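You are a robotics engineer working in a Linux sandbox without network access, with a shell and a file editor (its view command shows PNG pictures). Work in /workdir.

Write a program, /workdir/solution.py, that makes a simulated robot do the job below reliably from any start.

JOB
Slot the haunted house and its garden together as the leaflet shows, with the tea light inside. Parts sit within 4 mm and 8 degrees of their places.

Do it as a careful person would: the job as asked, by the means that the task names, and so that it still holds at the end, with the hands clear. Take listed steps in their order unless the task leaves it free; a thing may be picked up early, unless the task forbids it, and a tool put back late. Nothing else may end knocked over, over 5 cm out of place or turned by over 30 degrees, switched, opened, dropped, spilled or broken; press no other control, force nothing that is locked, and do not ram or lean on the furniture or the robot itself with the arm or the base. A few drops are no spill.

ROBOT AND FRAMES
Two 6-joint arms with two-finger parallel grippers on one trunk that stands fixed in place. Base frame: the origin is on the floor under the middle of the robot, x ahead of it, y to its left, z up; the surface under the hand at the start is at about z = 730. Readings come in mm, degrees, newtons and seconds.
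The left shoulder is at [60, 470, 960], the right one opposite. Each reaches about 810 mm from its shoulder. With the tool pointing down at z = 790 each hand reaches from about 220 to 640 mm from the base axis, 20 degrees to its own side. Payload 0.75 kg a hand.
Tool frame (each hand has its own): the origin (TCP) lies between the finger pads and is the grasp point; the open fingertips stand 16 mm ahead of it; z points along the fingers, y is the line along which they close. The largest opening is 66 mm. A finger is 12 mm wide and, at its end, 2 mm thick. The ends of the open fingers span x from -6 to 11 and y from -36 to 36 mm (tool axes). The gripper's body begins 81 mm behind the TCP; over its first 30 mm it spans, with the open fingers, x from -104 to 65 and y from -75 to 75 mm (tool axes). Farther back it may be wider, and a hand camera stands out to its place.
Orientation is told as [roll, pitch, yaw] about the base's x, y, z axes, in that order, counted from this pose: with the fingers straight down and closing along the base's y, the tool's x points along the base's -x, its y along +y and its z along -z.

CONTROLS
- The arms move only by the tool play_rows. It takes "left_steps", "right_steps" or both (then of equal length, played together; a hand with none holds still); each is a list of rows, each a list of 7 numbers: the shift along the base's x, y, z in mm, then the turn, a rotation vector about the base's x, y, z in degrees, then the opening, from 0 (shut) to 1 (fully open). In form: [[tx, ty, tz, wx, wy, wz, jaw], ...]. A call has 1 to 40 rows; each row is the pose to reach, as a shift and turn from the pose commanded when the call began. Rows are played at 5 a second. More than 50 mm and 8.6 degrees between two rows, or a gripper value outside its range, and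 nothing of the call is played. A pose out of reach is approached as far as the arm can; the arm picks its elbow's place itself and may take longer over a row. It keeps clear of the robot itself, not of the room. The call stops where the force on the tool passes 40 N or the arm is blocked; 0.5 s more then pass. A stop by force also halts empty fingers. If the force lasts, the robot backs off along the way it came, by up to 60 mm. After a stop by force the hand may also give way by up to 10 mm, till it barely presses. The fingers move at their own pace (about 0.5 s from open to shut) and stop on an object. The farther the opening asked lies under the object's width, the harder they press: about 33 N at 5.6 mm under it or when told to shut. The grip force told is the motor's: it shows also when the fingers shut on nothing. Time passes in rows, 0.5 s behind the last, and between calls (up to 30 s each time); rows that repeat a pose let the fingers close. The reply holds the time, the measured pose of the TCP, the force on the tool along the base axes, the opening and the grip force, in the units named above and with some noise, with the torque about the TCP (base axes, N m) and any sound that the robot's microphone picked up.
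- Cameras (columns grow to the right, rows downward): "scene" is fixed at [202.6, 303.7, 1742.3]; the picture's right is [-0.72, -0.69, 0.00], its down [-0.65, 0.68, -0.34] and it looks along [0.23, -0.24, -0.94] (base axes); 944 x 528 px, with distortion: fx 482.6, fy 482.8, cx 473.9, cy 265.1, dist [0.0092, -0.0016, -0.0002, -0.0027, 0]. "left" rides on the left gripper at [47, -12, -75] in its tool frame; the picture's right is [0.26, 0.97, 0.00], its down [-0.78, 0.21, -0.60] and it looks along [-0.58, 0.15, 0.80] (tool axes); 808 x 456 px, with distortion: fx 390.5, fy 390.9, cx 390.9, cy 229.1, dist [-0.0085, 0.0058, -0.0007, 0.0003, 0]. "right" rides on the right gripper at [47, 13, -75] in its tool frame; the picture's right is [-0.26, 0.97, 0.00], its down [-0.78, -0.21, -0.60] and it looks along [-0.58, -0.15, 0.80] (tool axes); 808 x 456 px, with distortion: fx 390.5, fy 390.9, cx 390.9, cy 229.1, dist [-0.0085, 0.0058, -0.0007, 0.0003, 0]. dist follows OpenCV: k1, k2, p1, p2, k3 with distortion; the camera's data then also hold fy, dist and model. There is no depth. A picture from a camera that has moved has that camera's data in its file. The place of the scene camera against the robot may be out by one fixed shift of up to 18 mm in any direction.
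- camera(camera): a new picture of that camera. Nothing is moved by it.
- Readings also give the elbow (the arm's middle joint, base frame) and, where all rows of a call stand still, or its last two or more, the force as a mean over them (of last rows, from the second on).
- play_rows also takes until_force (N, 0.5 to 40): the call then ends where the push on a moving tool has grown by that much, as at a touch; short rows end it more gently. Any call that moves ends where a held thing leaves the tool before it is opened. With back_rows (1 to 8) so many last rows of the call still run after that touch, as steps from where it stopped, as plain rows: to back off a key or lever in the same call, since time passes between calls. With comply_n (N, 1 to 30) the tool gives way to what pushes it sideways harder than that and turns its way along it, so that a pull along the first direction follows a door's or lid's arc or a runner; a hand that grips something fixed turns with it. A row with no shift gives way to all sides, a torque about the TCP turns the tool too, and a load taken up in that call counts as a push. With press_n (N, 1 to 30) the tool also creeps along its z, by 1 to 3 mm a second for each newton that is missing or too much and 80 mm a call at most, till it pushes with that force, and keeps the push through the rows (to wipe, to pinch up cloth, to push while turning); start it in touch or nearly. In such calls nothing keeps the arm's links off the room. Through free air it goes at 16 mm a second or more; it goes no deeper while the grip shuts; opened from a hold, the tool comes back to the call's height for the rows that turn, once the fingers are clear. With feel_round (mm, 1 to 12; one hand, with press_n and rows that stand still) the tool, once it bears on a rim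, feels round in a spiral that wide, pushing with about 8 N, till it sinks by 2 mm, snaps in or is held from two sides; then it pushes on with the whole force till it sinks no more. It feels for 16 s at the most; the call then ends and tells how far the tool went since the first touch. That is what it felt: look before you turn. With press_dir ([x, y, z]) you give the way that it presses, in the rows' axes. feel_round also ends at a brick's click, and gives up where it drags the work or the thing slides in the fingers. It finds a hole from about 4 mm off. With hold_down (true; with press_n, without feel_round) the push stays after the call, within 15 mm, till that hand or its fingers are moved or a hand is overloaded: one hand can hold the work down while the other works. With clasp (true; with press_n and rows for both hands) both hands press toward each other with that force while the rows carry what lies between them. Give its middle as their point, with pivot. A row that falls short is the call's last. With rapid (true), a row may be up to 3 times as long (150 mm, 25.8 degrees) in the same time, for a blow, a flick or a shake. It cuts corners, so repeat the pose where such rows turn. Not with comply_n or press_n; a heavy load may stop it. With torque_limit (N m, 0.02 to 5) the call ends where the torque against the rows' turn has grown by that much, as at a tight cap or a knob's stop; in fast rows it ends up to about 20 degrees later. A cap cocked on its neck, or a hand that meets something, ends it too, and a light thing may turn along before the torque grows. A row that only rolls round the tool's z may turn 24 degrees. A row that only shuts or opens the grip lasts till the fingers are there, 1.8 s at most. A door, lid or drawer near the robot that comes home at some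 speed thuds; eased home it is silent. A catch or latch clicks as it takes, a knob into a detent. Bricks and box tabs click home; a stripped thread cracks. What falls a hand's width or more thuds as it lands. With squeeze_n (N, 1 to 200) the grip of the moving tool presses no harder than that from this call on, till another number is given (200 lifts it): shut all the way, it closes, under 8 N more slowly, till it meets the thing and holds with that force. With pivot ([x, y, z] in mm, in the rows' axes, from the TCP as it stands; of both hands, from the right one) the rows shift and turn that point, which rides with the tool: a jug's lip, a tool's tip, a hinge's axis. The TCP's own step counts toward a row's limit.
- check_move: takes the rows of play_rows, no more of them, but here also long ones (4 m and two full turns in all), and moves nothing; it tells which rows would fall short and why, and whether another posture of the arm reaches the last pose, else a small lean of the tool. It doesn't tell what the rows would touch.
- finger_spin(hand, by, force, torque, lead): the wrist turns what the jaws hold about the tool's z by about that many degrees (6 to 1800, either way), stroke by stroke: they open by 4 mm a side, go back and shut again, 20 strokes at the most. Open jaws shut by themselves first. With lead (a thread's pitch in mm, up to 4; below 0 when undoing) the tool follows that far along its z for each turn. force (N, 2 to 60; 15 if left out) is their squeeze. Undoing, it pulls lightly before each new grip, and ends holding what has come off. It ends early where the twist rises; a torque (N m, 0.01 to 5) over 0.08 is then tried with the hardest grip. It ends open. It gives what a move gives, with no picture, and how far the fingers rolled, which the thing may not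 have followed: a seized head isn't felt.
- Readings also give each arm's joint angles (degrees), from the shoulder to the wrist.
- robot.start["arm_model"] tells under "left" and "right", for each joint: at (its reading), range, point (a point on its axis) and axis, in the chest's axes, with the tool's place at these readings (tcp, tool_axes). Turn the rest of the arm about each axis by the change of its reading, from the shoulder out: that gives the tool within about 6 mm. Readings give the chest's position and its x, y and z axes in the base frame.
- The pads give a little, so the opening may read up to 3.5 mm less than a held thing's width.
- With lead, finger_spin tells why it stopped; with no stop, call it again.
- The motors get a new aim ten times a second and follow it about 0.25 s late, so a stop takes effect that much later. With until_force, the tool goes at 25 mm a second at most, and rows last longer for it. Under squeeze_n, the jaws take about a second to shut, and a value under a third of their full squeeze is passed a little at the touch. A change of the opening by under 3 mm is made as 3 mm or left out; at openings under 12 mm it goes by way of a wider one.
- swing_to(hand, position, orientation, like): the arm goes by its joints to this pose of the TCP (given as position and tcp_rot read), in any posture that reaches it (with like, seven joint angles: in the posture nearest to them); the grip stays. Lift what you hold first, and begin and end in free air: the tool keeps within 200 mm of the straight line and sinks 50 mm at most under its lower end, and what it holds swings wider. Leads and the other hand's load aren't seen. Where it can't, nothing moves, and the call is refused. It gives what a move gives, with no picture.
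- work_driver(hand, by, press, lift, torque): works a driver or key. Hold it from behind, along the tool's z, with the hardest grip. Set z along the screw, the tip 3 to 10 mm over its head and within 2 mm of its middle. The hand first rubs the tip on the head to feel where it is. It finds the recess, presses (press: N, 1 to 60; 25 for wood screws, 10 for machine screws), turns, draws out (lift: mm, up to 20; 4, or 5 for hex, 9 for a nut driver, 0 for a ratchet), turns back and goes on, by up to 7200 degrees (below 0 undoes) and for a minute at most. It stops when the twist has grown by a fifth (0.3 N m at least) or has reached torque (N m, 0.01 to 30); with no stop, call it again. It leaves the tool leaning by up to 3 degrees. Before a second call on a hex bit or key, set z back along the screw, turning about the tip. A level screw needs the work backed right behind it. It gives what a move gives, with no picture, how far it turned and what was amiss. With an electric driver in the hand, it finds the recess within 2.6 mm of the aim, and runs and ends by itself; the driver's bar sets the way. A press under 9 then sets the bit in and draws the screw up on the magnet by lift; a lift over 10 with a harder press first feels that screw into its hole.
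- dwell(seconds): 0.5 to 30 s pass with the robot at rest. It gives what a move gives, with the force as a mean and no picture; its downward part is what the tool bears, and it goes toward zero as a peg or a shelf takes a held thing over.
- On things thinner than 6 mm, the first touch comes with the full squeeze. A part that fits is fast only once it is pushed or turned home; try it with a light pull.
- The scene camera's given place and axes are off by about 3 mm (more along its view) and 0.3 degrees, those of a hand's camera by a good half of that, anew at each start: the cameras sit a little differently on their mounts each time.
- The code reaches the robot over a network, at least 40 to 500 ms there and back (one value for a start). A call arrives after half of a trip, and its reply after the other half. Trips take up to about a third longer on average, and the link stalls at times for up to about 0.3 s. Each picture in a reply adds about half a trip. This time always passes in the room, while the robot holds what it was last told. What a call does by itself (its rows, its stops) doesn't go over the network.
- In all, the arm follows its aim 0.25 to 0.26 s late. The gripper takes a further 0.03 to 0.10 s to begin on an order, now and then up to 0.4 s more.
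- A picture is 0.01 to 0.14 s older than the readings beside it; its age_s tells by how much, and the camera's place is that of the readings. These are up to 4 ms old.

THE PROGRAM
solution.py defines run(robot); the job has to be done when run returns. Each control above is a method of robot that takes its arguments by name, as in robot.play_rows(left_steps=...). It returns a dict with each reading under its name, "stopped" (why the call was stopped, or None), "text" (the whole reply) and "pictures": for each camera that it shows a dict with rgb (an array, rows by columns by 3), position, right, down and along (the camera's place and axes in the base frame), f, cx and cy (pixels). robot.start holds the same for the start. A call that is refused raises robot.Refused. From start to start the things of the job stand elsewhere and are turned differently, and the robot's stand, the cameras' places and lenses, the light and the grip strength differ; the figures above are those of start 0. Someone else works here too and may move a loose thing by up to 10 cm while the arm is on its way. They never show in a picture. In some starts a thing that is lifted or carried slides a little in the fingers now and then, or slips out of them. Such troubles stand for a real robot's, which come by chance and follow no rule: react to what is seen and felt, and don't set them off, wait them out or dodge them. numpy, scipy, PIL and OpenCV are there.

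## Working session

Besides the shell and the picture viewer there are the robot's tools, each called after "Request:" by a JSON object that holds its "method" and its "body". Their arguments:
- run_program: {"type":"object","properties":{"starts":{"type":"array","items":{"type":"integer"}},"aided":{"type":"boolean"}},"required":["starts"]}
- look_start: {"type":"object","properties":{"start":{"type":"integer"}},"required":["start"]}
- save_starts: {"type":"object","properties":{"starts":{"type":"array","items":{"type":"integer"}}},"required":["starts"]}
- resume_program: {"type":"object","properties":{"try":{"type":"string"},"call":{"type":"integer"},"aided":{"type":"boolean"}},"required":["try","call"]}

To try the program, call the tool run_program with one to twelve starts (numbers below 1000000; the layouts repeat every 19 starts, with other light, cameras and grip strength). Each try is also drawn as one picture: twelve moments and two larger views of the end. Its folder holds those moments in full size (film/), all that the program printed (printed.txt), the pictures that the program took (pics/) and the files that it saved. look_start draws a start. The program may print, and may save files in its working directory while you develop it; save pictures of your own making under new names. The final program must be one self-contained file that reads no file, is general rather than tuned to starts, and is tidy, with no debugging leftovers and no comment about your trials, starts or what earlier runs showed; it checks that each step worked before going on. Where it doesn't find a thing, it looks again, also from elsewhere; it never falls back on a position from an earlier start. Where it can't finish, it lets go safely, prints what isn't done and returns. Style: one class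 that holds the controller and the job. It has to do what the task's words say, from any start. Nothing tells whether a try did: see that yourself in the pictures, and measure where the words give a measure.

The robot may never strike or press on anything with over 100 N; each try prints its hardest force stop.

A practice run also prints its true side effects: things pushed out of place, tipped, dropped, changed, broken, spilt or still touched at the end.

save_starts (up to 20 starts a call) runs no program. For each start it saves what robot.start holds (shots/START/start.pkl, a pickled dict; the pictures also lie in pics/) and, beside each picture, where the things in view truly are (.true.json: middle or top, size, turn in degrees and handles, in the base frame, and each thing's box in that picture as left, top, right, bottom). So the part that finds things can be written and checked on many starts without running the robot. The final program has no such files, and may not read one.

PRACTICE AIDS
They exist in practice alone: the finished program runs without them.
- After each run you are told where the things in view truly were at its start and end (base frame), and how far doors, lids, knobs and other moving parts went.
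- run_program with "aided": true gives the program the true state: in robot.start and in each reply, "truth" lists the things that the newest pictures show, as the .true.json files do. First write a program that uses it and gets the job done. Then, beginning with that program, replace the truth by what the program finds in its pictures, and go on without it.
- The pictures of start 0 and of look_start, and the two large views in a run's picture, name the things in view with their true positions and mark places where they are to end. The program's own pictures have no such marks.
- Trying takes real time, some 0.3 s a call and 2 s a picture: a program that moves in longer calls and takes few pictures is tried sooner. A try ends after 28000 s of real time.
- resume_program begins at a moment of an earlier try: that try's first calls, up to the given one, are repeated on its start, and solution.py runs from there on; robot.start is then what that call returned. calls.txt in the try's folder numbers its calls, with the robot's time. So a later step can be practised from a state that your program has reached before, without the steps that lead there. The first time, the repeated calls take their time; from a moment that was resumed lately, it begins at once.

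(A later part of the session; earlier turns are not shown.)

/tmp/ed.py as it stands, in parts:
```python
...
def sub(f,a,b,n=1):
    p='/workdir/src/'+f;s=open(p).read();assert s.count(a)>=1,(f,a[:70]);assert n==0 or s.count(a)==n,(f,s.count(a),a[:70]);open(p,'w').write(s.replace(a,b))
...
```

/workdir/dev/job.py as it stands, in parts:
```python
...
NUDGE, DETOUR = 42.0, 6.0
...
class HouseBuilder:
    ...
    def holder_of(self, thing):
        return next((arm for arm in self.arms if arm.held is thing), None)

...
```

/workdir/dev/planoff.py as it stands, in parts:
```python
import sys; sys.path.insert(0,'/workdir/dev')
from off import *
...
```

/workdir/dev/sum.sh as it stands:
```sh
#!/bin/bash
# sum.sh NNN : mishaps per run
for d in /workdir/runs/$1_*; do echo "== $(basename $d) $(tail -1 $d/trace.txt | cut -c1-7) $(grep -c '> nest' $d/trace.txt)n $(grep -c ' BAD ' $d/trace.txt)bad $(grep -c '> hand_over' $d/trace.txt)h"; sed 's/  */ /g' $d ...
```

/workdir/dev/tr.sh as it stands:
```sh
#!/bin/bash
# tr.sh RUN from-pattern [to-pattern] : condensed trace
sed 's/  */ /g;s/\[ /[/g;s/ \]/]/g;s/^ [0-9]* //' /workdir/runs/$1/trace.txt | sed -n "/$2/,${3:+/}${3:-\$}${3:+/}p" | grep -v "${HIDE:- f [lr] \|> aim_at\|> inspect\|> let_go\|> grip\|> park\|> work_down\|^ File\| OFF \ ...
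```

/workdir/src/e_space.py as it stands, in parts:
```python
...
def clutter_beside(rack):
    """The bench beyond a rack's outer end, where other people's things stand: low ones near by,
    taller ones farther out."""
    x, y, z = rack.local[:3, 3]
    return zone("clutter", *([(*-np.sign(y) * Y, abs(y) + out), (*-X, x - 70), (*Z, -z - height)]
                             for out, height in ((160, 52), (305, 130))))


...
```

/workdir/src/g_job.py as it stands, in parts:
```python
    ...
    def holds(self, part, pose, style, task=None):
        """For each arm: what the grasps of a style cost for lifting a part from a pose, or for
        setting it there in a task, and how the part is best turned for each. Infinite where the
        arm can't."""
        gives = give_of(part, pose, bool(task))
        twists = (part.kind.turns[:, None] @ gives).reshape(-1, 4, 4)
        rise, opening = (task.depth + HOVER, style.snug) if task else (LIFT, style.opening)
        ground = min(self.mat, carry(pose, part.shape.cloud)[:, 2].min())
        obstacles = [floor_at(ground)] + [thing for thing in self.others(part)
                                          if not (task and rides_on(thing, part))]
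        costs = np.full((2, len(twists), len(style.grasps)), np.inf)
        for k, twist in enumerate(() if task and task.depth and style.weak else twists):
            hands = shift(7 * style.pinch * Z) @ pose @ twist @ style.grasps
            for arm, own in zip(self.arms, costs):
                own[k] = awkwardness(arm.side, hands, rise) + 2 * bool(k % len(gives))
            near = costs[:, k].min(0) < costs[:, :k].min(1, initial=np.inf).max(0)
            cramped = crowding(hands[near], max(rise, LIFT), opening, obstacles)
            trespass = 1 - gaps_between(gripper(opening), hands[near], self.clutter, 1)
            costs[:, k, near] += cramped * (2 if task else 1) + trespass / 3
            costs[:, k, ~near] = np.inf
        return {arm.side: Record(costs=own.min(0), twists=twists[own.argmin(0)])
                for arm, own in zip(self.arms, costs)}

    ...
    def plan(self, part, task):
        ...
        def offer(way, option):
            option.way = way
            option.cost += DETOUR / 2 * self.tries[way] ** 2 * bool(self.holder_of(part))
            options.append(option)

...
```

```bash
cd /workdir; W=190 HIDE=' f [lr] \|> aim_at\|> inspect\|> let_go\|> grip\|> park\|> work_down\|^ File\| grip [lr]' dev/tr.sh 034_start123 "TASK 3" "TASK 4" | awk '!(/OFF/ && prev ~ /OFF/) {print} {prev=$0}' | head -90
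```

```text
c209 TASK 3 side wall cpu 81
c209 > set_part side wall
c209 > keep_track side wall
c212 M46 ok [65] 631/0.91 | side wall 201/0.97 [-0.4 0.7 -1. 0. -0. -0.2] | rack 115/0.98 [-0.4 -0.7 -1. 0.1 0.1 -0.]
c212 OFF side wall [404.65 -36.95 -10.95 0.21 -0.17 4.8]
c212 > advance side wall side wall
c212 PLAN side wall left straight 16.6 tcp [49. 0. 61.] dir [-0.42 0. -0.91]
c216 M47 ok [66] 199/0.93 | side wall 49/0.86 [0.3 0.2 0.3 -0.3 0.1 0.1] | rack 60/1.00 [-0.4 0.4 0.4 -0.2 0. 0.]
c218 OFF side wall [405.06 -37.83 -10.73 -0.25 -0.14 5.14]
c218 > lift left rack
c220 M48 ok [67] 161/0.99 | rack 60/1.00 [-0.3 -0.1 0.1 0. -0.1 0.1]
c220 > seat left side wall
c220 OFF side wall [404.65 -35.03 17.51 0.14 -0.09 5.24]
c224 M49 ok [68, 69] 1862/0.91 | side wall 58/0.94 264/0.95 [0.3 0.8 -0. 0.6 0.1 -0.2] | base 307/0.92 523/0.92 [0.4 -0. 0.1 -0.2 -0.1 -0.]
c224 OFF side wall [0.01 2.51 72.88 0.44 -0.29 -0.16]
c225 at [0.7 -0.4 61.7 0.1 -0. 0.2] aim [0. 0. 66. 0. 0. 0.]
c226 at [-0.4 -1.2 52.6 -0.3 0.2 0.] aim [0. 0. 50.7 0. 0. 0.]
c227 at [-0. 0.9 41.5 -0.1 -0. -0.1] aim [-0. 0.8 41.6 0. 0. 0.]
c228 at [-0.7 0.5 32.6 -0.4 0.2 -0.1] aim [-0. 2. 30.5 0. 0. 0.]
c229 at [0.4 0.7 22.8 -0.1 0.4 0.2] aim [-0. 2. 21.6 0. 0. 0.]
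c230 at [-1. -1.3 19.4 -0.7 0.6 0.1] aim [-0. 2. 11.8 0. 0. 0.]
c233 M50 ok [70, 71] 1566/0.86 | side wall 39/0.89 195/0.92 [0.4 1.7 -0.1 1.6 -0.2 -0.2] | base 219/0.91 491/0.91 [0.2 0. -0.3 0.1 0. 0.]
c233 OFF side wall [-1.37 -0.58 19.22 0.23 0.42 0.13]
c233 > wiggle left side wall
c234 at [0.5 -1.5 15.3 -0.3 0.2 0.5] aim [-0. 2. 15.2 0. 0. 0.]
c235 at [-0.7 -2.3 14.8 -0.4 0.6 0.4] aim [-0. 2. 4.3 0. 0. 0.]
c238 M51 ok [72, 73] 1531/0.80 | side wall 39/0.89 188/0.92 [0.5 2.1 -0.5 1.9 -0.7 -0.4] | base 215/0.95 494/0.91 [0.4 -0.2 0.1 0. 0. 0.1]
c238 OFF side wall [-1.08 -1.06 14.16 0.01 0.01 0.1]
c238 > wiggle left side wall
c239 at [0.1 -3.8 15.2 -0.8 0.3 0.4] aim [-0. 2. 10.2 0. 0. 0.]
c240 at [-1. -4. 15.5 -0.8 1. 0.4] aim [-0. 2. 4.2 0. 0. 0.]
c243 M52 ok [74, 75] 1483/0.78 | side wall 49/0.92 188/0.92 [0.7 1.3 -0.5 1.1 -0.9 -0.3] | base 195/0.89 480/0.90 [0.2 -0.3 0.1 -0.1 0. 0.1]
c243 OFF side wall [-0.97 -3.82 15.37 -1.43 0.14 0.4]
c243 > wiggle left side wall
c244 at [-0.1 -1.8 14.6 -0.4 0.6 0.4] aim [-0. 2. 11.4 0. 0. 0.]
c245 at [-1.1 -2.6 14.2 -0.8 0.7 0.2] aim [-0. 2. 3.6 0. 0. 0.]
c248 M53 ok [76, 77] 1580/0.86 | side wall 29/0.83 186/0.89 [1.4 2.6 -0.5 2.3 -1.2 -0.5] | base 204/0.91 500/0.92 [0.6 -1. -0.4 0.1 -0. 0.3]
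c248 OFF side wall [-1.47 -1.22 13.77 0.37 -0.5 -0.24]
c248 > wiggle left side wall
c249 at [-0.2 -2.4 15.7 -0.5 0.2 0.2] aim [-0. 2. 9.8 0. 0. 0.]
c250 at [-1.2 -3.6 15. -0.7 1. 0.3] aim [-0. 2. 4.7 0. 0. 0.]
c253 M54 ok [78, 79] 1565/0.85 | side wall 30/0.86 186/0.87 [-0. 2.6 0.3 2.2 0.1 -0.6] | base 196/0.89 508/0.93 [-0.4 0.3 0.2 -0. 0. -0.]
c253 OFF side wall [-1.21 -2.59 15.42 -0.66 1.26 0.27]
c253 > wiggle left side wall
c254 at [0.8 -2.4 15.1 -0.5 0.5 0.4] aim [-0. 2. 11.4 0. 0. 0.]
c255 at [-0.3 -3.6 15. -0.5 0.5 0.4] aim [-0. 2. 4.1 0. 0. 0.]
c258 M55 ok [80, 81] 1595/0.86 | side wall 29/0.94 194/0.92 [-0.3 2.9 0.2 2.5 0.4 -0.6] | base 198/0.89 494/0.93 [-0.2 -0.1 -0.1 -0. -0. 0.1]
c258 OFF side wall [-1.18 -3.27 15.37 -0.37 1.05 0.33]
c258 > wiggle left side wall
c259 at [0.9 -2.3 15.3 -0.5 0.2 0.6] aim [-0. 2. 11.4 0. 0. 0.]
c260 at [-0.6 -2.8 15. -0.6 0.9 0.6] aim [-0. 2. 4.3 0. 0. 0.]
c263 M56 ok [82, 83] 1497/0.81 | side wall 32/0.89 191/0.91 [-0.1 2.4 0.2 2.1 0.2 -0.4] | base 184/0.88 490/0.92 [0. 0. 0. -0. 0. -0.]
c263 OFF side wall [-0.91 -3.37 15.27 -1.09 1.15 0.9]
c263 ! seat the side wall doesn't go home
c263 > recover side wall
c267 > find_in_hand left
c269 M57 ok [84] 264/0.96 | side wall 264/0.96 [0.3 -1.2 0.5 -1.5 -0.4 0.2]
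c269 > keep_track base
c271 M58 ok [85] 1148/0.89 | base 638/0.88 [-0.7 0.1 0.6 0.1 0.1 0.]
c271 > advance side wall side wall
c271 PLAN side wall left straight 16.7 tcp [49. -1. 60.] dir [-0.46 -0.01 -0.89]
c271 > seat left side wall
c271 OFF side wall [0.55 -1.7 89.17 -2.13 0.33 0.64]
c277 M59 ok [86, 87] 1505/0.81 | side wall 60/0.92 192/0.94 [-0.2 0.7 -0.5 0.5 -0.3 -0.2] | base 293/0.91 478/0.90 [0.5 0.2 -0.4 -0. -0.1 -0.]
c277 OFF side wall [2.01 -0.48 74.03 -0.09 -0.37 -0.15]
c278 at [-0.2 -0.8 64. -0.1 0.2 0.1] aim [0. 0. 66. 0. 0. 0.]
c279 at [0.1 0.3 50.5 0.2 -0.1 -0.1] aim [0. 0. 53. 0. 0. 0.]
c280 at [0.1 0.7 38.8 -0.2 0.2 -0.1] aim [-0. 1. 39.5 0. 0. 0.]
c281 at [0.7 0.5 26.7 -0.2 0. 0.1] aim [-0. 2. 27.8 0. 0. 0.]
c282 at [-0.5 -1.8 20. -0.5 0.4 0.4] aim [-0. 2. 15.7 0. 0. 0.]
c283 at [-0.4 -1.9 14.8 -0.6 0.4 0.3] aim [-0. 2. 9. 0. 0. 0.]
c284 at [-1.6 -2.8 14.5 -0.9 0.7 0.2] aim [-0. 2. 3.8 0. 0. 0.]
c287 M60 ok [88, 89] 959/0.72 | side wall 41/0.84 147/0.84 [1.2 1.9 -0.6 1.6 -1. -0.6] | base 145/0.81 286/0.87 [0.2 -0.2 -0.3 0. 0. 0.]
c287 OFF side wall [-0.93 -1.17 13.93 0.22 -0.16 0.03]
c287 > wiggle left side wall
c288 at [-0.4 -2. 14.6 -0.5 0.5 0.6] aim [-0. 2. 9.9 0. 0. 0.]
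c289 at [-2.4 -2.4 14.6 -0.4 1. 0.2] aim [-0. 2. 3.6 0. 0. 0.]
c292 M61 ok [90, 91] 957/0.70 | side wall 34/0.79 147/0.77 [1.4 2.2 -1. 1.9 -1.6 -0.7] | base 140/0.79 290/0.83 [0.1 0.4 0.1 -0. 0. 0.]
c292 OFF side wall [-1.23 -1.33 13.88 -0.02 -0.44 0.04]
c292 > wiggle left side wall
c293 at [-0.3 -2.5 14.6 -0.7 0.4 0.5] aim [-0. 2. 9.9 0. 0. 0.]
c294 at [-1.2 -2.8 14.4 -0.7 0.7 0.4] aim [-0. 2. 3.6 0. 0. 0.]
c297 M62 ok [92, 93] 961/0.72 | side wall 32/0.76 143/0.80 [0.9 2.3 -0.6 1.9 -0.9 -0.8] | base 154/0.78 285/0.89 [-0.4 -0.1 0.2 0. 0. -0.]
c297 OFF side wall [-1.23 -2.25 13.96 -0.58 -0.06 0.57]
c297 > wiggle left side wall
c298 at [-0.7 -2.2 14.5 -0.5 0.6 0.5] aim [-0. 2. 10. 0. 0. 0.]
c299 at [-1.2 -2.5 14.3 -0.6 0.9 0.3] aim [-0. 2. 3.5 0. 0. 0.]
c302 M63 ok [94, 95] 974/0.72 | side wall 32/0.74 147/0.82 [0.9 2.3 -0.4 1.9 -0.9 -0.8] | base 150/0.77 287/0.86 [0.1 0. -0.1 0. 0. 0.]
c302 OFF side wall [-1.06 -2.29 14.2 -0.59 0.08 0.52]
c302 > wiggle left side wall
```

```bash
cd /workdir; python3 - <<'E'
import sys; sys.path.insert(0,'/workdir/dev')
from ed import *
sub('e_space.py','((160, 52), (305, 130))','((160, 42), (310, 130))')
sub('g_job.py','''            costs[:, k, near] += cramped * (2 if task else 1) + trespass / 3
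''','''            costs[:, k, near] += cramped * (2 + cramped / 3 if task else 1) + trespass / 3
''')
sub('g_job.py','''            option.way = way
            option.cost += DETOUR / 2 * self.tries[way] ** 2 * bool(self.holder_of(part))
''','''            tries = self.tries[way] if self.holder_of(part) else 0
            option.way, option.cost = way, option.cost * (1 + tries / 2) + DETOUR / 2 * tries ** 2
''')
E
python3 dev/build.py; (python3 dev/planoff.py 0 1 2 3 4 5 6 7 8 9 > /tmp/p1.txt 2>&1 &  python3 dev/planoff.py 10 11 12 13 14 15 16 17 18 > /tmp/p2.txt 2>&1; wait); cat /tmp/p1.txt /tmp/p2.txt
```

```text
Still running in the background as job /tmp/bash_jobs.1000/34b070d100d9 (pid 14227).
```

```bash
cd /workdir; N=30 W=150 dev/sum.sh 034 | sed -n '/start121/,/start122/p'; W=170 HIDE=' f [lr] \|> aim_at\|> inspect\|> let_go\|> grip\|> park\|> work_down\|^ File\| grip [lr]' dev/tr.sh 034_start121 "TASK 15" "doesn't go home" | awk '!(/OFF/ && prev ~ /OFF/) {print} {prev=$0}' | tail -42
```

```text
== 034_start121   2645  3n 40bad 6h
 564 c224 ODD play_rows {'heard': 'thud'}
 565 c225 ! seat staged drop
 606 c247 SEEK side wall True [411.9 33.8 749. 1.5 -0.2 -10.3] normal [0. 0.03 1. ]
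 715 c295 ! seat staged drop
 777 c322 SEEK roof True [ 530.8 150.1 793.9 -159.7 -4.8 82.3] normal [-0.81 -0.03 -0.58]
 777 c322 ! advance no grasp takes the roof to its place
 790 c328 ! advance no grasp takes the roof to its place
 804 c334 ! advance no grasp takes the roof to its place
 818 c340 ! advance no grasp takes the roof to its place
 818 c340 GAVEUP roof too many mishaps
 1212 c491 ! seat staged drop
 1306 c515 SEEK gravestone False [476.7 100.1 748.6 1.9 -2. -89.8] normal [0. 0.04 1. ]
 1306 c515 ! keep_track the gravestone is nowhere to be seen
 1335 c523 ! advance no grasp takes the gravestone to its place
 1358 c530 ! advance no grasp takes the gravestone to its place
 1380 c537 ! advance no grasp takes the gravestone to its place
 1380 c537 GAVEUP gravestone too many mishaps
 1423 c550 ODD play_rows {'heard': 'thud'}
 1424 c551 ! seat staged drop
 1453 c567 SEEK pumpkin True [ 454.1 -355.2 757.7 0.1 0.6 90.5] normal [-0.01 0.01 1. ]
 1532 c602 ! seat staged drop
 1662 c629 SEEK ghost False [ 480.5 -137.8 748.6 0.3 -0. -90.1] normal [-0. 0. 1.]
 1662 c629 ! keep_track the ghost is nowhere to be seen
 1808 c653 SEEK ghost False [ 480.5 -137.8 748.6 0.3 -0. -90.1] normal [-0. 0. 1.]
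 1808 c653 ! keep_track the ghost is nowhere to be seen
 1936 c676 SEEK ghost False [ 480.5 -137.8 748.6 0.3 -0. -90.1] normal [-0. 0. 1.]
 1936 c676 ! keep_track the ghost is nowhere to be seen
 2053 c699 SEEK ghost False [ 480.5 -137.8 748.6 0.3 -0. -90.1] normal [-0. 0. 1.]
 2053 c699 ! keep_track the ghost is nowhere to be seen
 2053 c699 GAVEUP ghost too many mishaps
== 034_start122   2434  1n 43bad 4h
c752 M211 ok [220, 221] 911/0.77 | fence 9/1.00 98/0.61 [-0.2 0.1 -2.8 0.1 0.7 0.] | base 57/0.98 169/0.83 [-0.2 0.4 -0.9 -0.1 0.3 -0.1]
c752 OFF fence [1.17 2.22 16.55 -1.69 -0.19 0.08]
c752 > peck left
c753 at [-1.1 0.7 0. 0.1 0.1 -0.] aim [0. 0. -4. 0. 0. 0.]
c754 at [-2.8 -2.1 0.2 -0.5 0.5 0.2] aim [-0. 0. -7.2 0. 0. 0.]
c755 at [1.5 -0.5 -4. 0.4 -0.1 0.1] aim [0.7 -0.9 -4. 0. 0. 0.]
c756 at [-1. -0.9 1. -0.3 0.1 0.] aim [0.7 -0.9 -3. 0. 0. 0.]
c759 M212 BAD [222, 223] 757/0.69 | fence 1/0.03 32/0.25 [0. 0. 0. -0. 0. -0.] | base 43/1.00 113/0.55 [-0. 0. 0. 0. -0. 0.]
c762 M213 BAD [224, 225] 1018/0.77 | fence 1/0.04 7/0.07 [0. 0. 0. -0. 0. -0.] | base 45/1.00 51/0.44 [-0. 0. 0. 0. -0. 0.]
c766 M214 ok [226, 227] 1001/0.91 | fence 9/1.00 79/0.90 [1.5 0.1 2. 0.2 -3.4 -0.] | base 48/1.00 235/0.90 [-0.3 0.1 0.2 0.1 -0. -0.1]
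c766 OFF fence [0.09 0.15 4.26 -2.82 -3.36 0.24]
c766 > wiggle left fence
c767 at [0.5 -0.7 2.4 -0.2 -0.1 0.2] aim [0. 0. 0.3 0. 0. 0.]
c768 at [-1. -2. 1. -0.3 0.1 0.4] aim [0. 0. -3. 0. 0. 0.]
c771 M215 ok [228, 229] 982/0.89 | fence 8/0.89 73/0.85 [1.3 0.3 1.7 0.9 -2.9 -0.2] | base 51/0.98 218/0.90 [-0.2 -0.3 0.2 -0. -0. -0.2]
c771 OFF fence [0.02 -0.17 4.09 -1.81 -2.94 0.45]
c771 > wiggle left fence
c772 at [-0.5 -1.3 2.3 -0.4 -0. 0.] aim [0. 0. 0.1 0. 0. 0.]
c773 at [-0.3 -1.4 1. -0.2 -0. 0.1] aim [0. 0. -3. 0. 0. 0.]
c776 M216 ok [230, 231] 995/0.90 | fence 7/1.00 76/0.93 [1.3 0.3 1.4 0.6 -3.1 -0.1] | base 53/1.00 217/0.89 [-0.5 -0.6 -0.2 0. 0. -0.1]
c776 OFF fence [0.56 0.03 2.89 -2.9 -3.12 0.46]
c776 > wiggle left fence
c777 at [-1.4 -1.8 1.3 -0.5 0.2 0.2] aim [0. 0. -1.1 0. 0. 0.]
c778 at [-1. -1.4 1. -0.2 0.1 0.] aim [0. 0. -3. 0. 0. 0.]
c781 M217 ok [232, 233] 1019/0.89 | fence 8/1.00 82/0.93 [1.4 -0.1 1.7 -0. -3.3 -0.3] | base 56/1.00 225/0.88 [-0.7 -1. -0. -0.1 0. -0.3]
c781 OFF fence [0.53 0.14 3.08 -3.22 -3.22 0.19]
c781 > wiggle left fence
c782 at [-0.8 -1.2 1.1 -0.4 0.1 0.1] aim [0. 0. -0.9 0. 0. 0.]
c783 at [-0.8 -1.4 0.7 -0.1 0.2 0.2] aim [0. 0. -3. 0. 0. 0.]
c786 M218 ok [234, 235] 1036/0.91 | fence 8/0.89 74/0.94 [1.5 0.1 1.7 0.5 -3.3 -0.2] | base 64/0.98 231/0.90 [-0.5 -0. 0.1 0.1 0. 0.1]
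c786 OFF fence [0.26 -0.22 2.98 -1.95 -3.18 0.25]
c786 > wiggle left fence
c787 at [-0.6 -1.7 1.4 -0.2 0.1 0.1] aim [0. 0. -1. 0. 0. 0.]
c788 at [-1.1 -2.3 0.9 -0.2 0. 0.3] aim [0. 0. -3. 0. 0. 0.]
c791 M219 ok [236, 237] 1031/0.89 | fence 15/0.94 74/0.95 [1.7 0.5 1.7 1.4 -3.4 -0.4] | base 73/1.00 232/0.87 [-0.7 -0.5 0. 0. -0. -0.1]
c791 OFF fence [0.44 -0.21 2.86 -1.67 -3.35 0.39]
c791 > wiggle left fence
c792 at [-0.3 -1.3 1.3 -0.1 -0.1 0.3] aim [0. 0. -1.2 0. 0. 0.]
c793 at [-0.3 -1.5 1. 0.1 -0. 0.1] aim [0. 0. -3. 0. 0. 0.]
c796 M220 ok [238, 239] 1066/0.90 | fence 14/1.00 73/0.91 [1.2 0.4 1.8 1.2 -3.2 -0.3] | base 86/1.00 239/0.90 [-0.7 -0.8 0.1 -0. -0. -0.1]
c796 OFF fence [0.36 0.02 2.87 -2.59 -3.13 0.55]
c796 ! seat the fence doesn't go home
```

```bash
cat /tmp/p1.txt /tmp/p2.txt
```

```text
0 tea:rS16 [[-36 -21 -12] t12] win:l1 doo:l2 sid:l5 sid:l5 roo:l0 bat:r5 tow:r1 cap:r3 bla:rH19 bro:r12 gra:r12 gra:r9 pum:r11 gho:r2 fen:l3 fen:lH16 t67
1 tea:l7 [[0 0 0] t9] win:l1 doo:l1 sid:l5 sid:l9 roo:l0 bat:r4 tow:rH9 cap:rS12 bla:r1 bro:r2 gra:r2 gra:r0 pum:rH24 gho:rH12 fen:l1 fen:l2 t52
2 tea:r14 [[-36 -21  12] t7] {10 [ 0 21 15]} win:l5 doo:l4 sid:lH33 sid:lH21 roo:l5 bat:r3 tow:r3 cap:r7 bla:r2 bro:r3 gra:r2 gra:r0 pum:r12 gho:r7 fen:l2 fen:lH13 t46
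3 tea:l10 [[-36  21   0] t8] win:l2 doo:l2 sid:l5 sid:l8 roo:l0 bat:r6 tow:rH9 cap:rS12 bla:r4 bro:r4 gra:r3 gra:r0 pum:rH19 gho:rH13 fen:l1 fen:l2 t40
4 tea:l12 [[-36 -21  12] t7] win:l1 doo:l1 sid:l5 sid:lH19 roo:l1 bat:r2 tow:r3 cap:r6 bla:r1 bro:r2 gra:r2 gra:r0 pum:r12 gho:r7 fen:l1 fen:l4 t27
5 tea:r10 [[-42   0  12] t7] win:l2 doo:l2 sid:l7 sid:lH19 roo:l3 bat:r2 tow:rH7 cap:r5 bla:r1 bro:r2 gra:r2 gra:r0 pum:r11 gho:r7 fen:l1 fen:l9 t28
6 tea:r8 [[-36 -21  24] t7] win:l3 doo:l3 sid:lH25 sid:lH20 roo:l4 bat:r1 tow:r1 cap:r3 bla:r1 bro:r4 gra:r2 gra:r0 pum:r11 gho:r4 fen:l2 fen:lH13 t37
7 tea:r8 [[-42   0   0] t7] win:l1 doo:l2 sid:lH24 sid:l5 roo:l1 bat:r1 tow:r0 cap:r3 bla:rH11 bro:r6 gra:rH15 gra:rH15 pum:r12 gho:r1 fen:lH14 fen:l3 t35
8 tea:r9 [[-36  21   0] t12] win:l3 doo:l2 sid:l11 sid:l5 roo:l0 bat:r2 tow:r3 cap:r6 bla:r3 bro:r3 gra:r5 gra:r2 pum:rS34 gho:rH18 fen:l2 fen:l1 t50
9 tea:r7 [[-36  21   0] t16] win:l4 doo:l2 sid:lH27 sid:l7 roo:l1 bat:r2 tow:r1 {21 [-36  21   0]} cap:r5 bla:r1 bro:r2 gra:r4 gra:r2 pum:rS39 gho:rH20 fen:l3 fen:l1 t81
10 tea:l14 [[-36  21   0] t8] {12 [-10  18  15]} win:l3 doo:l3 sid:l6 sid:l19 roo:l0 bat:r11 tow:rH9 cap:rS12 {11 [-42   0   0]} bla:r4 bro:r4 gra:r3 gra:r1 pum:rH19 gho:rH13 fen:l1 fen:l3 t97
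11 tea:r14 [[-36 -21  12] t9] {32 [21 36 15]} win:lH15 {18 [-57 -15   0]} doo:l6 sid:lH23 sid:lH20 roo:l9 bat:r4 tow:r2 cap:r4 {14 [-36 -21   0]} bla:r2 bro:r5 gra:r2 gra:r0 pum:r11 gho:r7 fen:l3 fen:lH13 t62
12 tea:l10 [[-36  21   0] t7] win:l2 doo:l2 sid:l5 sid:l7 roo:l0 bat:r4 tow:rH9 cap:rS22 bla:r2 bro:r3 gra:r3 gra:r0 pum:rH19 gho:rH12 fen:l1 fen:l2 t51
13 tea:r8 [[-42   0  12] t6] win:l5 doo:l6 sid:lH27 sid:lH20 roo:r2 bat:r2 tow:r1 cap:r4 bla:r1 bro:r3 gra:r2 gra:r0 pum:r11 gho:r7 fen:l2 fen:lH13 t29
14 tea:l10 [[-36  21   0] t8] win:l2 doo:l2 sid:l5 sid:l8 roo:l0 bat:r5 tow:rH9 cap:rS12 bla:r3 bro:r3 gra:r3 gra:r0 pum:rH19 gho:rH13 fen:l1 fen:l2 t39
15 tea:rS21 [[-36  21   0] t9] win:l2 doo:l2 sid:l5 sid:l7 roo:l0 bat:r6 tow:rS10 cap:rS14 bla:r3 bro:r3 gra:r3 gra:r0 pum:rH19 gho:rH13 fen:l1 fen:l2 t80
16 tea:l15 [[-36  21 -12] t13] win:l3 doo:l2 sid:l5 sid:l7 roo:l0 bat:r4 tow:rH10 {41 [-42   0   0]} cap:rS20 bla:r1 bro:r3 gra:r2 gra:r0 pum:rS24 gho:rH13 fen:l1 fen:l2 t178
17 tea:r8 [[-42   0  12] t6] win:l5 doo:l6 sid:lH27 sid:lH20 roo:r4 bat:r2 tow:r1 {18 [-42   0   0]} cap:r6 bla:r0 bro:r2 gra:r2 gra:r0 pum:r11 gho:r7 fen:l2 fen:lH13 t32
18 tea:r8 [[-42   0  12] t6] win:l5 doo:l5 sid:lH26 sid:lH20 roo:l4 bat:r1 tow:r1 cap:r5 bla:r1 bro:r3 gra:r2 gra:r0 pum:r11 gho:r7 fen:l2 fen:lH13 t30
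```

```bash
cd /workdir; python3 - <<'E'
import sys; sys.path.insert(0,'/workdir/dev')
from ed import *
sub('g_job.py','''            costs[:, k, near] += cramped * (2 + cramped / 3 if task else 1) + trespass / 3
''','''            cramped = np.maximum(2 * cramped, 8 * cramped - 24) if task else cramped
            costs[:, k, near] += cramped + trespass / 3
''')
E
python3 dev/build.py; (python3 dev/planoff.py 0 15 > /tmp/p1.txt 2>&1 &  python3 dev/planoff.py 8 9 > /tmp/p2.txt 2>&1; wait); cat /tmp/p1.txt /tmp/p2.txt; H=' f [lr] \|> aim_at\|> inspect\|> let_go\|> grip\|> park\|> work_down\|^ File\| grip [lr]'; for r in 126 127; do echo == $r; W=170 HIDE="$H" dev/tr.sh 034_start$r "TASK 8" "TASK 9" | awk '!(/OFF/ && prev ~ /OFF/) {print} {prev=$0}' | grep -B32 -m1 " ! \(watch\|seat the\)"; done
```

```text
0 tea:r13 [[-36 -21 -12] t8] win:l1 doo:l2 sid:l4 sid:l5 roo:l0 bat:r5 tow:r1 cap:r3 bla:rH19 bro:r12 gra:r11 gra:r9 pum:r8 gho:r2 fen:l3 fen:lH16 t51
15 tea:rS19 [[-36  21   0] t6] win:l2 doo:l2 sid:l5 sid:l6 roo:l0 bat:r6 tow:rH12 cap:rS13 bla:r3 bro:r3 gra:r3 gra:r0 pum:rH18 gho:rH13 fen:l1 fen:l2 t62
8 tea:r8 [[-36  21   0] t10] win:l3 doo:l2 sid:l10 sid:l5 roo:l0 bat:r2 tow:r3 cap:r5 bla:r3 bro:r3 gra:r5 gra:r2 pum:rS32 gho:rH18 fen:l2 fen:l1 t30
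9 tea:r6 [[-36  21   0] t9] win:l4 doo:l2 sid:lH26 sid:l7 roo:l1 bat:r2 tow:r1 {21 [-36  21   0]} cap:r5 bla:r1 bro:r2 gra:r4 gra:r2 pum:rS36 gho:rH19 fen:l3 fen:l1 t41
== 126
c330 > stand_down right cap
c333 > find_in_hand right
c336 M91 ok [99] 113/0.95 | cap 113/0.95 [-4.4 -0. 4.4 -0.6 0.2 1.]
c337 at [0.8 -0. 0.4 -0.1 0.2 0.1] aim [-0. -0. -5. 0. 0. 0.]
c341 M92 ok [100] 107/0.85 | cap 107/0.85 [-0.9 -0.6 1.3 0.5 -0.4 0.2]
c341 OFF cap [191.42 -111.3 -91.38 0.1 -0.37 -13.4]
c341 > keep_track cap
c344 M93 ok [101] 148/0.94 | cap 148/0.94 [1.1 -0.4 0.6 0.3 0.1 0.]
c344 OFF cap [192.38 -111.97 -90.73 0.45 -0.33 -13.36]
c344 > advance cap cap
c344 PLAN cap left straight 2.8 tcp [5. 0. 17.] dir [-0.26 0. -0.97]
c349 M94 ok [102] 119/0.96 | cap 119/0.96 [-0.1 1.4 0.4 -0.4 0.4 0.1]
c351 OFF cap [110.96 192.55 -90.41 -0.1 0.09 -13.35]
c351 > lift left
c352 > seat left cap
c352 OFF cap [110.45 194.06 -58.06 0.32 0.43 -12.96]
c358 M95 ok [103, 104] 724/0.86 | cap 94/0.85 97/0.97 [-2.7 0.3 -2.7 -0. -1.4 -0.2] | tower 0/0.00 144/0.77 [-0.3 -1.5 3.3 0.3 0.4 -0.] | base 253/1.00 0/0.00 [0.3 0.9 1.
c358 OFF cap [-1.83 3.9 15.27 0.11 -2.18 0.1]
c358 > nest left
c359 at [-0.6 -2.5 2.9 -1. 0.3 0.3] aim [0. 0. -6. 0. 0. 0.]
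c362 M96 BAD [105, 106] 614/0.75 | cap 85/0.77 72/0.71 [-0. -0. 0. -0. 0. -0.] | tower 0/0.00 53/0.33 [0. 0. 0. -0. 0. 0.] | base 258/1.00 0/0.00 [-0. 0. 0. 0. 0. 0.]
c365 M97 ok [107, 108] 764/0.90 | cap 89/0.85 97/0.94 [0. 0.1 0.7 0.4 -0.2 -0.1] | tower 0/0.00 136/0.80 [0.4 -0.5 -0.2 -0.5 -0. 0.2] | base 257/1.00 1/0.17 [0. -0.1 -0. 
c365 OFF cap [-0.8 -2.3 13.21 -0.12 0.07 0.07]
c365 > nest left
c366 at [-2.5 0. -0.5 -0.4 0.1 0.2] aim [0. 0. -6. 0. 0. 0.]
c369 M98 ok [109, 110] 677/0.84 | cap 83/0.69 63/0.60 [0.1 0.3 0.9 0.7 -0.2 0.] | tower 0/0.00 107/0.89 [0.9 -1.2 1.4 -0.1 0.4 0.3] | base 254/1.00 2/0.67 [-0.2 0.2 0.5 0
c369 OFF cap [-3.71 1.66 8.1 0.52 -0.64 0.03]
c369 > nest left
c370 at [-5.7 1.8 1.4 -0.4 1. -0.2] aim [0. 0. -6. 0. 0. 0.]
c373 M99 BAD [111, 112] 644/0.79 | cap 63/0.52 26/0.24 [-0. 0. 0. 0. -0. -0.] | tower 0/0.00 100/0.97 [0. 0. 0. -0. -0. -0.] | base 267/1.00 1/0.25 [0. 0. -0. 0. -0. 0.]
c376 M100 BAD [113, 114] 825/0.79 | cap 60/0.48 41/0.36 [0. 0. 0. -0. 0. 0.] | tower 0/0.00 119/1.00 [0. 0. 0. -0. -0. -0.] | base 269/1.00 98/1.00 [0. 0. -0. 0. -0. 0.]
c379 M101 BAD [115, 116] 716/0.78 | cap 78/0.65 12/0.12 [0. 0. 0. -0. 0. 0.] | tower 0/0.00 125/0.84 [0. 0. 0. -0. -0. -0.] | base 271/1.00 43/0.98 [0. 0. -0. 0. -0. 0.]
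c380 ! seat the cap isn't seen over the tower
== 127
c301 M78 ok [103, 104] 1423/0.86 | cap 109/0.87 56/0.62 [0. 0.1 0.2 0.1 -0.1 -0.1] | tower 0/0.00 133/0.84 [0.1 -0.4 0.1 -0. 0.1 -0.4] | base 274/0.78 511/0.98 [-0.3 0. 0
c301 OFF cap [-5.39 4.32 10.97 0.24 0.83 0.32]
c301 > nest right
c302 at [0.2 -0.1 -5.1 0. -0.1 0.3] aim [0. 0. -6. 0. 0. 0.]
c303 at [-1.2 -0.3 2.1 -0.1 0.3 0.2] aim [0. 0. -3. 0. 0. 0.]
c306 M79 ok [105, 106] 1329/0.88 | cap 105/0.84 54/0.59 [-0.1 0. -0. 0.1 0.1 -0.1] | tower 0/0.00 102/0.94 [-0.2 -0.4 -0.2 -0.3 -0.2 0.2] | base 255/0.86 493/0.97 [0.1 -0
c306 OFF cap [-1.69 0.66 3.03 0.41 0.62 -0.17]
c306 > wiggle right cap
c307 at [-1.4 -0.1 2.4 0.1 0.4 0.1] aim [0. 0. -1. 0. 0. 0.]
c308 at [-1.7 0.2 2.3 0. 0.4 0.2] aim [0. 0. -3. 0. 0. 0.]
c311 M80 ok [107, 108] 1334/0.87 | cap 104/0.83 63/0.69 [0. 0.1 0.1 0.1 -0. -0.] | tower 0/0.00 91/0.93 [-0.2 -0.5 0.1 -0.6 -0.3 0.3] | base 259/0.78 495/0.98 [-0.2 -0. 0
c311 OFF cap [-2.1 0.41 2.2 0.66 0.72 -0.1]
c311 > wiggle right cap
c312 at [-1.4 -1. 2.6 -0.2 0.4 0.3] aim [0. 0. -1.8 0. 0. 0.]
c313 at [-1.7 -1.1 2.6 -0. 0.4 0.4] aim [0. 0. -3. 0. 0. 0.]
c316 M81 ok [109, 110] 1324/0.86 | cap 108/0.86 62/0.68 [0. -0. 0.1 -0.1 -0.1 -0.1] | tower 0/0.00 90/0.95 [-0.3 -0.2 0.3 -0. -0.3 0.2] | base 259/0.77 490/0.98 [0.2 0.3 
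c316 OFF cap [-1.87 0.04 2.35 0.01 0.74 0.15]
c316 > wiggle right cap
c317 at [-2. -0.3 2.5 0. 0.4 0.2] aim [0. 0. -1.7 0. 0. 0.]
c318 at [-2.6 -0.8 2.3 -0.2 0.7 -0.] aim [0. 0. -3. 0. 0. 0.]
c321 M82 ok [111, 112] 1317/0.85 | cap 89/0.72 53/0.58 [-0. -0.2 0.5 -0.4 -0.2 -0.] | tower 0/0.00 105/0.96 [-0.2 -0.5 0.4 -0.4 -0.8 0.2] | base 271/0.79 492/0.99 [-0.1 -
c321 OFF cap [-2.15 -0.59 4.44 -0.14 1.55 -0.29]
c321 > wiggle right cap
c322 at [-3. -0.8 11.4 -0.4 1.1 0.3] aim [0. 0. 0.4 0. 0. 0.]
c323 at [-5.5 -0.9 11. -0.2 1.6 0.4] aim [0. 0. 0.4 0. 0. 0.]
c326 M83 ok [113, 114] 1365/0.88 | cap 97/0.78 57/0.62 [0. 0.2 -0.1 0.2 0. -0.1] | tower 0/0.00 114/0.85 [0.7 0.8 0.2 1.1 1.5 -0.2] | base 280/0.93 492/0.98 [-0.1 0.4 0.1
c326 OFF cap [-10.66 1.8 10.85 -0.93 0.13 0.52]
c326 > nest right
c327 at [-0.3 -0.3 -5.8 0.1 0.2 0.2] aim [0. 0. -6. 0. 0. 0.]
c328 at [-2.6 0.3 1.5 -0.2 0.5 -0.] aim [0. 0. -3. 0. 0. 0.]
c331 M84 ok [115, 116] 1325/0.87 | cap 93/0.75 65/0.71 [0.1 -0.2 0.4 -0.4 -0.2 0.2] | tower 0/0.00 86/0.93 [-0.8 -0.3 -0. -0.5 -0.5 0.2] | base 273/0.81 482/0.98 [-0.1 -0
c331 OFF cap [-1.76 -0.01 2.23 -0.05 0.93 0.09]
c331 ! seat the cap doesn't go home
```

```bash
cd /workdir; for r in 122 124 125 128 130 132; do echo == $r; sed 's/  */ /g;s/\[ /[/g' runs/034_start$r/trace.txt | sed -n '/DROP fence/,$p' | grep -a 'DROP\|SEEK\|PLAN\| ! \|GAVEUP\|TASK\|thud\|TRUTH\|> lift\|> hand_over\|> seat' | cut -c1-170 | head -24; done
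```

```text
== 122
 2080 c713 DROP fence 46 50 [329. 120. 836. 0. 0. -177.]
 2082 c715 ! seat staged drop
 2104 c727 TRUTH [('fence', [322.0, 98.0, 752.0], 2.0, 90), ('fence', [506.0, 124.0, 763.0], -178.0, 0)]
 2112 c729 SEEK fence True [329.5 108.8 754.9 90.4 2.3 2.2] normal [-0. 1. -0.01]
 2112 c729 PLAN fence right handover 20.8 pinch 48 tcp [19. -16. 16.] dir [-0.61 0.71 -0.35]
 2161 c741 ! grip the right hand missed the fence
 2183 c751 PLAN fence right handover 20.9 pinch 48 tcp [22. -16. 18.] dir [-0.61 0.71 -0.35]
 2220 c761 ! grip the right hand missed the fence
 2238 c769 PLAN fence right handover 21.2 pinch 33 tcp [42. -17. 16.] dir [-0.5 0.87 -0. ]
 2270 c776 > lift right
 2277 c777 > hand_over right
 2292 c783 ! find_in_hand the fence isn't seen in the right hand
 2299 c787 ODD play_rows {'heard': 'thud'}
 2322 c797 TRUTH [('fence', [335.0, 121.0, 752.0], 11.0, 90), ('fence', [512.0, 130.0, 763.0], 179.0, 0)]
 2399 c808 SEEK fence True [339.8 131.3 755. 89.9 8.8 9.1] normal [0. 1. -0.]
 2399 c808 PLAN fence left handover 22.7 pinch 51 tcp [-0. -16. -11.] dir [0. 0.97 0.26]
 2416 c813 > lift left
 2420 c816 ! lift the left arm stopped: stopped in row 5 (left hand): the held thing left the tool; the commanded pose is now the measured one
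 2420 c816 GAVEUP fence too many mishaps
== 124
 1932 c737 DROP fence 5 18 [507. 244. 848. -0. 0. 94.]
 1933 c738 ODD play_rows {'heard': 'thud'}
 1934 c739 ! seat staged drop
 1954 c751 TRUTH [('fence', [490.0, 247.0, 752.0], -77.0, 90), ('fence', [456.0, 186.0, 763.0], 65.0, 0)]
 1960 c753 SEEK fence True [503.5 247.7 750.6 75. -59.9 -59.4] normal [0. 1. -0.]
 1960 c753 PLAN fence left handover 16.3 pinch 42 tcp [25. -15. 12.] dir [-0.26 0.97 -0. ]
 1981 c759 > lift left
 1988 c760 > hand_over left
 1993 c761 ODD play_rows {'stopped': 'stopped in row 22 (left hand): the held thing left the tool; the commanded pose is now the measured one', 'heard': 'thud', 'stopped 
 1995 c763 ! hand_over the left arm stopped: stopped in row 22 (left hand): the held thing left the tool; the commanded pose is now the measured one
 2015 c775 TRUTH [('fence', [329.0, 53.0, 743.0], -2.0, 90), ('fence', [456.0, 186.0, 763.0], 65.0, 0)]
 2021 c777 SEEK fence True [332.7 63.9 743.1 89.2 -12.8 8.6] normal [0.24 0.97 -0. ]
 2021 c777 PLAN fence left handover 15.3 pinch 39 tcp [-11. -16. 11.] dir [0.26 0.97 -0. ]
 2048 c784 > lift left
 2055 c785 > hand_over left
 2079 c796 PLAN fence right straight 0.2 tcp [17. -0. 31.] dir [-0.34 -0. -0.94]
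 2079 c796 > seat right fence
== 125
 2866 c1023 DROP fence 14 18 [407. -19. 833. -0. -1. 92.]
 2869 c1025 ! seat staged drop
 2898 c1040 TRUTH [('fence', [552.0, 115.0, 763.0], -77.0, 0), ('fence', [389.0, -21.0, 749.0], -87.0, 113)]
 2904 c1042 SEEK fence True [395.4 -20.7 755.5 86.9 -83.9 -55. ] normal [0.01 0.92 -0.39]
 2904 c1042 PLAN fence right handover 16.9 pinch 60 tcp [-0. -17. 8.] dir [0.35 0.87 0.35]
 2929 c1048 > lift right
 2933 c1051 ! lift the right arm stopped: stopped in row 6 (right hand): the held thing left the tool; the commanded pose is now the measured one
 2955 c1064 TRUTH [('fence', [552.0, 115.0, 763.0], -77.0, 0), ('fence', [398.0, -1.0, 752.0], -88.0, 90)]
 2961 c1066 SEEK fence True [406. -1.6 755.2 70.7 -67.8 -67.6] normal [-0. 1. -0.01]
 2961 c1066 PLAN fence right handover 15.9 pinch 39 tcp [-16. -15. 11.] dir [0.26 0.97 -0. ]
 2991 c1074 > lift right
 2997 c1077 ! lift the right arm stopped: stopped in row 6 (right hand): the held thing left the tool; the commanded pose is now the measured one
 3011 c1086 PLAN fence left handover 16.7 pinch 51 tcp [-0. -16. -11.] dir [0. 0.97 0.26]
 3042 c1094 > lift left
 3049 c1095 > hand_over left
 3082 c1107 PLAN fence right straight 0.8 tcp [4. -0. 26.] dir [-0.17 0. -0.98]
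 3082 c1107 > seat right fence
 3122 c1122 TASK 16 fence cpu 241
 3132 c1125 PLAN fence left handover 13.5 tcp [19. 0. 25.] dir [-0.42 0. -0.91]
 3150 c1130 > lift left rack
 3157 c1132 > hand_over left
 3198 c1146 PLAN fence right straight 0.9 tcp [-26. 0. 26.] dir [0.71 -0. -0.71]
 3198 c1146 > seat right fence
== 128
 3352 c1255 DROP fence 35 41 [382. 176. 897. 0. 0. -88.]
 3353 c1256 ODD play_rows {'heard': 'thud'}
 3354 c1257 ! seat staged drop
 3369 c1269 TRUTH [('fence', [494.0, 292.0, 763.0], -90.0, 0), ('fence', [402.0, 176.0, 752.0], 91.0, 90)]
 3376 c1271 SEEK fence True [392.4 176.6 750.8 68.5 70. 70.1] normal [-0. 1. 0.]
 3376 c1271 PLAN fence left handover 20.8 pinch 42 tcp [-13. -12. 12.] dir [0.71 0.71 -0. ]
 3403 c1278 > lift left
 3409 c1279 > hand_over left
 3431 c1286 ! find_in_hand the fence isn't seen in the left hand
 3458 c1299 TRUTH [('fence', [494.0, 292.0, 763.0], -90.0, 0), ('fence', [396.0, 177.0, 752.0], 95.0, 90)]
 3468 c1302 SEEK fence True [385.8 176.5 751. 66.8 72.5 72.6] normal [-0. 1. 0.]
 3468 c1302 PLAN fence left handover 22.3 pinch 51 tcp [-0. -16. -11.] dir [0. 0.97 0.26]
 3485 c1307 > lift left
 3489 c1310 ! lift the left arm stopped: stopped in row 6 (left hand): the held thing left the tool; the commanded pose is now the measured one
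 3506 c1322 TRUTH [('fence', [494.0, 292.0, 763.0], -90.0, 0), ('fence', [396.0, 181.0, 752.0], 94.0, 90)]
 3519 c1324 SEEK fence True [386.8 181.1 751.1 67.3 71.9 71.8] normal [-0. 1. 0.]
 3519 c1324 PLAN fence left handover 21.0 pinch 42 tcp [-10. -16. 12.] dir [0.71 0.71 -0. ]
 3544 c1330 > lift left
 3551 c1331 > hand_over left
 3577 c1342 ODD play_rows {'heard': 'thud'}
 3580 c1344 PLAN fence right handover 8.6 tcp [19. -0. 6.] dir [-0.91 0. 0.42]
 3580 c1344 > hand_over right
 3616 c1357 PLAN fence left straight 0.5 tcp [-15. 0. 27.] dir [0.17 -0. -0.98]
 3616 c1357 > seat left fence
== 130
 1858 c696 DROP fence 26 38 [424. 231. 843. 0. -0. -53.]
 1861 c698 ! seat staged drop
 1880 c710 TRUTH [('fence', [487.0, 280.0, 763.0], -89.0, 0), ('fence', [445.0, 243.0, 750.0], 144.0, 91)]
 1886 c712 SEEK fence True [438.7 233.5 746.7 23.4 107. 97.2] normal [-0.21 0.98 -0.03]
 1886 c712 PLAN fence left handover 20.1 pinch 48 tcp [-19. -14. 20.] dir [0.35 0.87 -0.35]
 1905 c718 > lift left
 1911 c721 ! lift the left arm stopped: stopped in row 11 (left hand): the held thing left the tool; the commanded pose is now the measured one
 1924 c729 PLAN fence left handover 21.3 pinch 42 tcp [-34. -14. 22.] dir [0.35 0.87 -0.35]
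 1944 c735 > lift left
 1949 c738 ! lift the left arm stopped: stopped in row 13 (left hand): the held thing left the tool; the commanded pose is now the measured one
 1963 c746 PLAN fence left handover 22.4 pinch 42 tcp [-34. -14. 22.] dir [0.35 0.87 -0.35]
 1983 c752 > lift left
 1988 c755 ! lift the left arm stopped: stopped in row 12 (left hand): the held thing left the tool; the commanded pose is now the measured one
 2003 c763 PLAN fence left handover 22.5 pinch 42 tcp [-34. -14. 22.] dir [0.35 0.87 -0.35]
 2023 c769 > lift left
 2029 c772 ! lift the left arm stopped: stopped in row 10 (left hand): the held thing left the tool; the commanded pose is now the measured one
 2029 c772 GAVEUP fence too many mishaps
 2044 c777 TASK 16 fence cpu 226
 2061 c785 TRUTH [('fence', [489.0, 280.0, 763.0], -89.0, 0), ('fence', [439.0, 250.0, 747.0], 145.0, 84)]
 2111 c792 SEEK fence True [433.3 240.7 743.5 24.3 100.9 106.6] normal [-0.13 0.99 0.1 ]
 2111 c792 PLAN fence left handover 17.8 pinch 60 tcp [-2. -14. 11.] dir [0. 1. -0.]
 2129 c797 > lift left
 2136 c798 > hand_over left
 2164 c810 PLAN fence right straight 1.0 tcp [-18. 0. 25.] dir [0.34 -0. -0.94]
== 132
 2012 c699 DROP fence 4 30 [488. 140. 859. -2. -1. -91.]
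 2013 c700 ODD play_rows {'heard': 'thud'}
 2015 c701 ! seat staged drop
 2035 c713 TRUTH [('fence', [513.0, 131.0, 752.0], -91.0, 90), ('fence', [341.0, -29.0, 763.0], 102.0, 0)]
 2046 c715 SEEK fence True [500.3 137. 749.8 70.2 69.3 68.4] normal [-0. 1. -0.01]
 2046 c715 PLAN fence left handover 15.7 pinch 51 tcp [-0. -17. -15.] dir [0. 0.87 0.5 ]
 2075 c723 ! grip the left hand missed the fence
 2084 c729 PLAN fence left handover 15.7 pinch 51 tcp [-0. -14. -19.] dir [0. 0.87 0.5 ]
 2108 c735 > lift left
 2116 c736 > hand_over left
 2155 c750 PLAN fence right straight 0.2 tcp [2. -0. 27.] dir [-0. 0. -1.]
 2155 c750 > seat right fence
```

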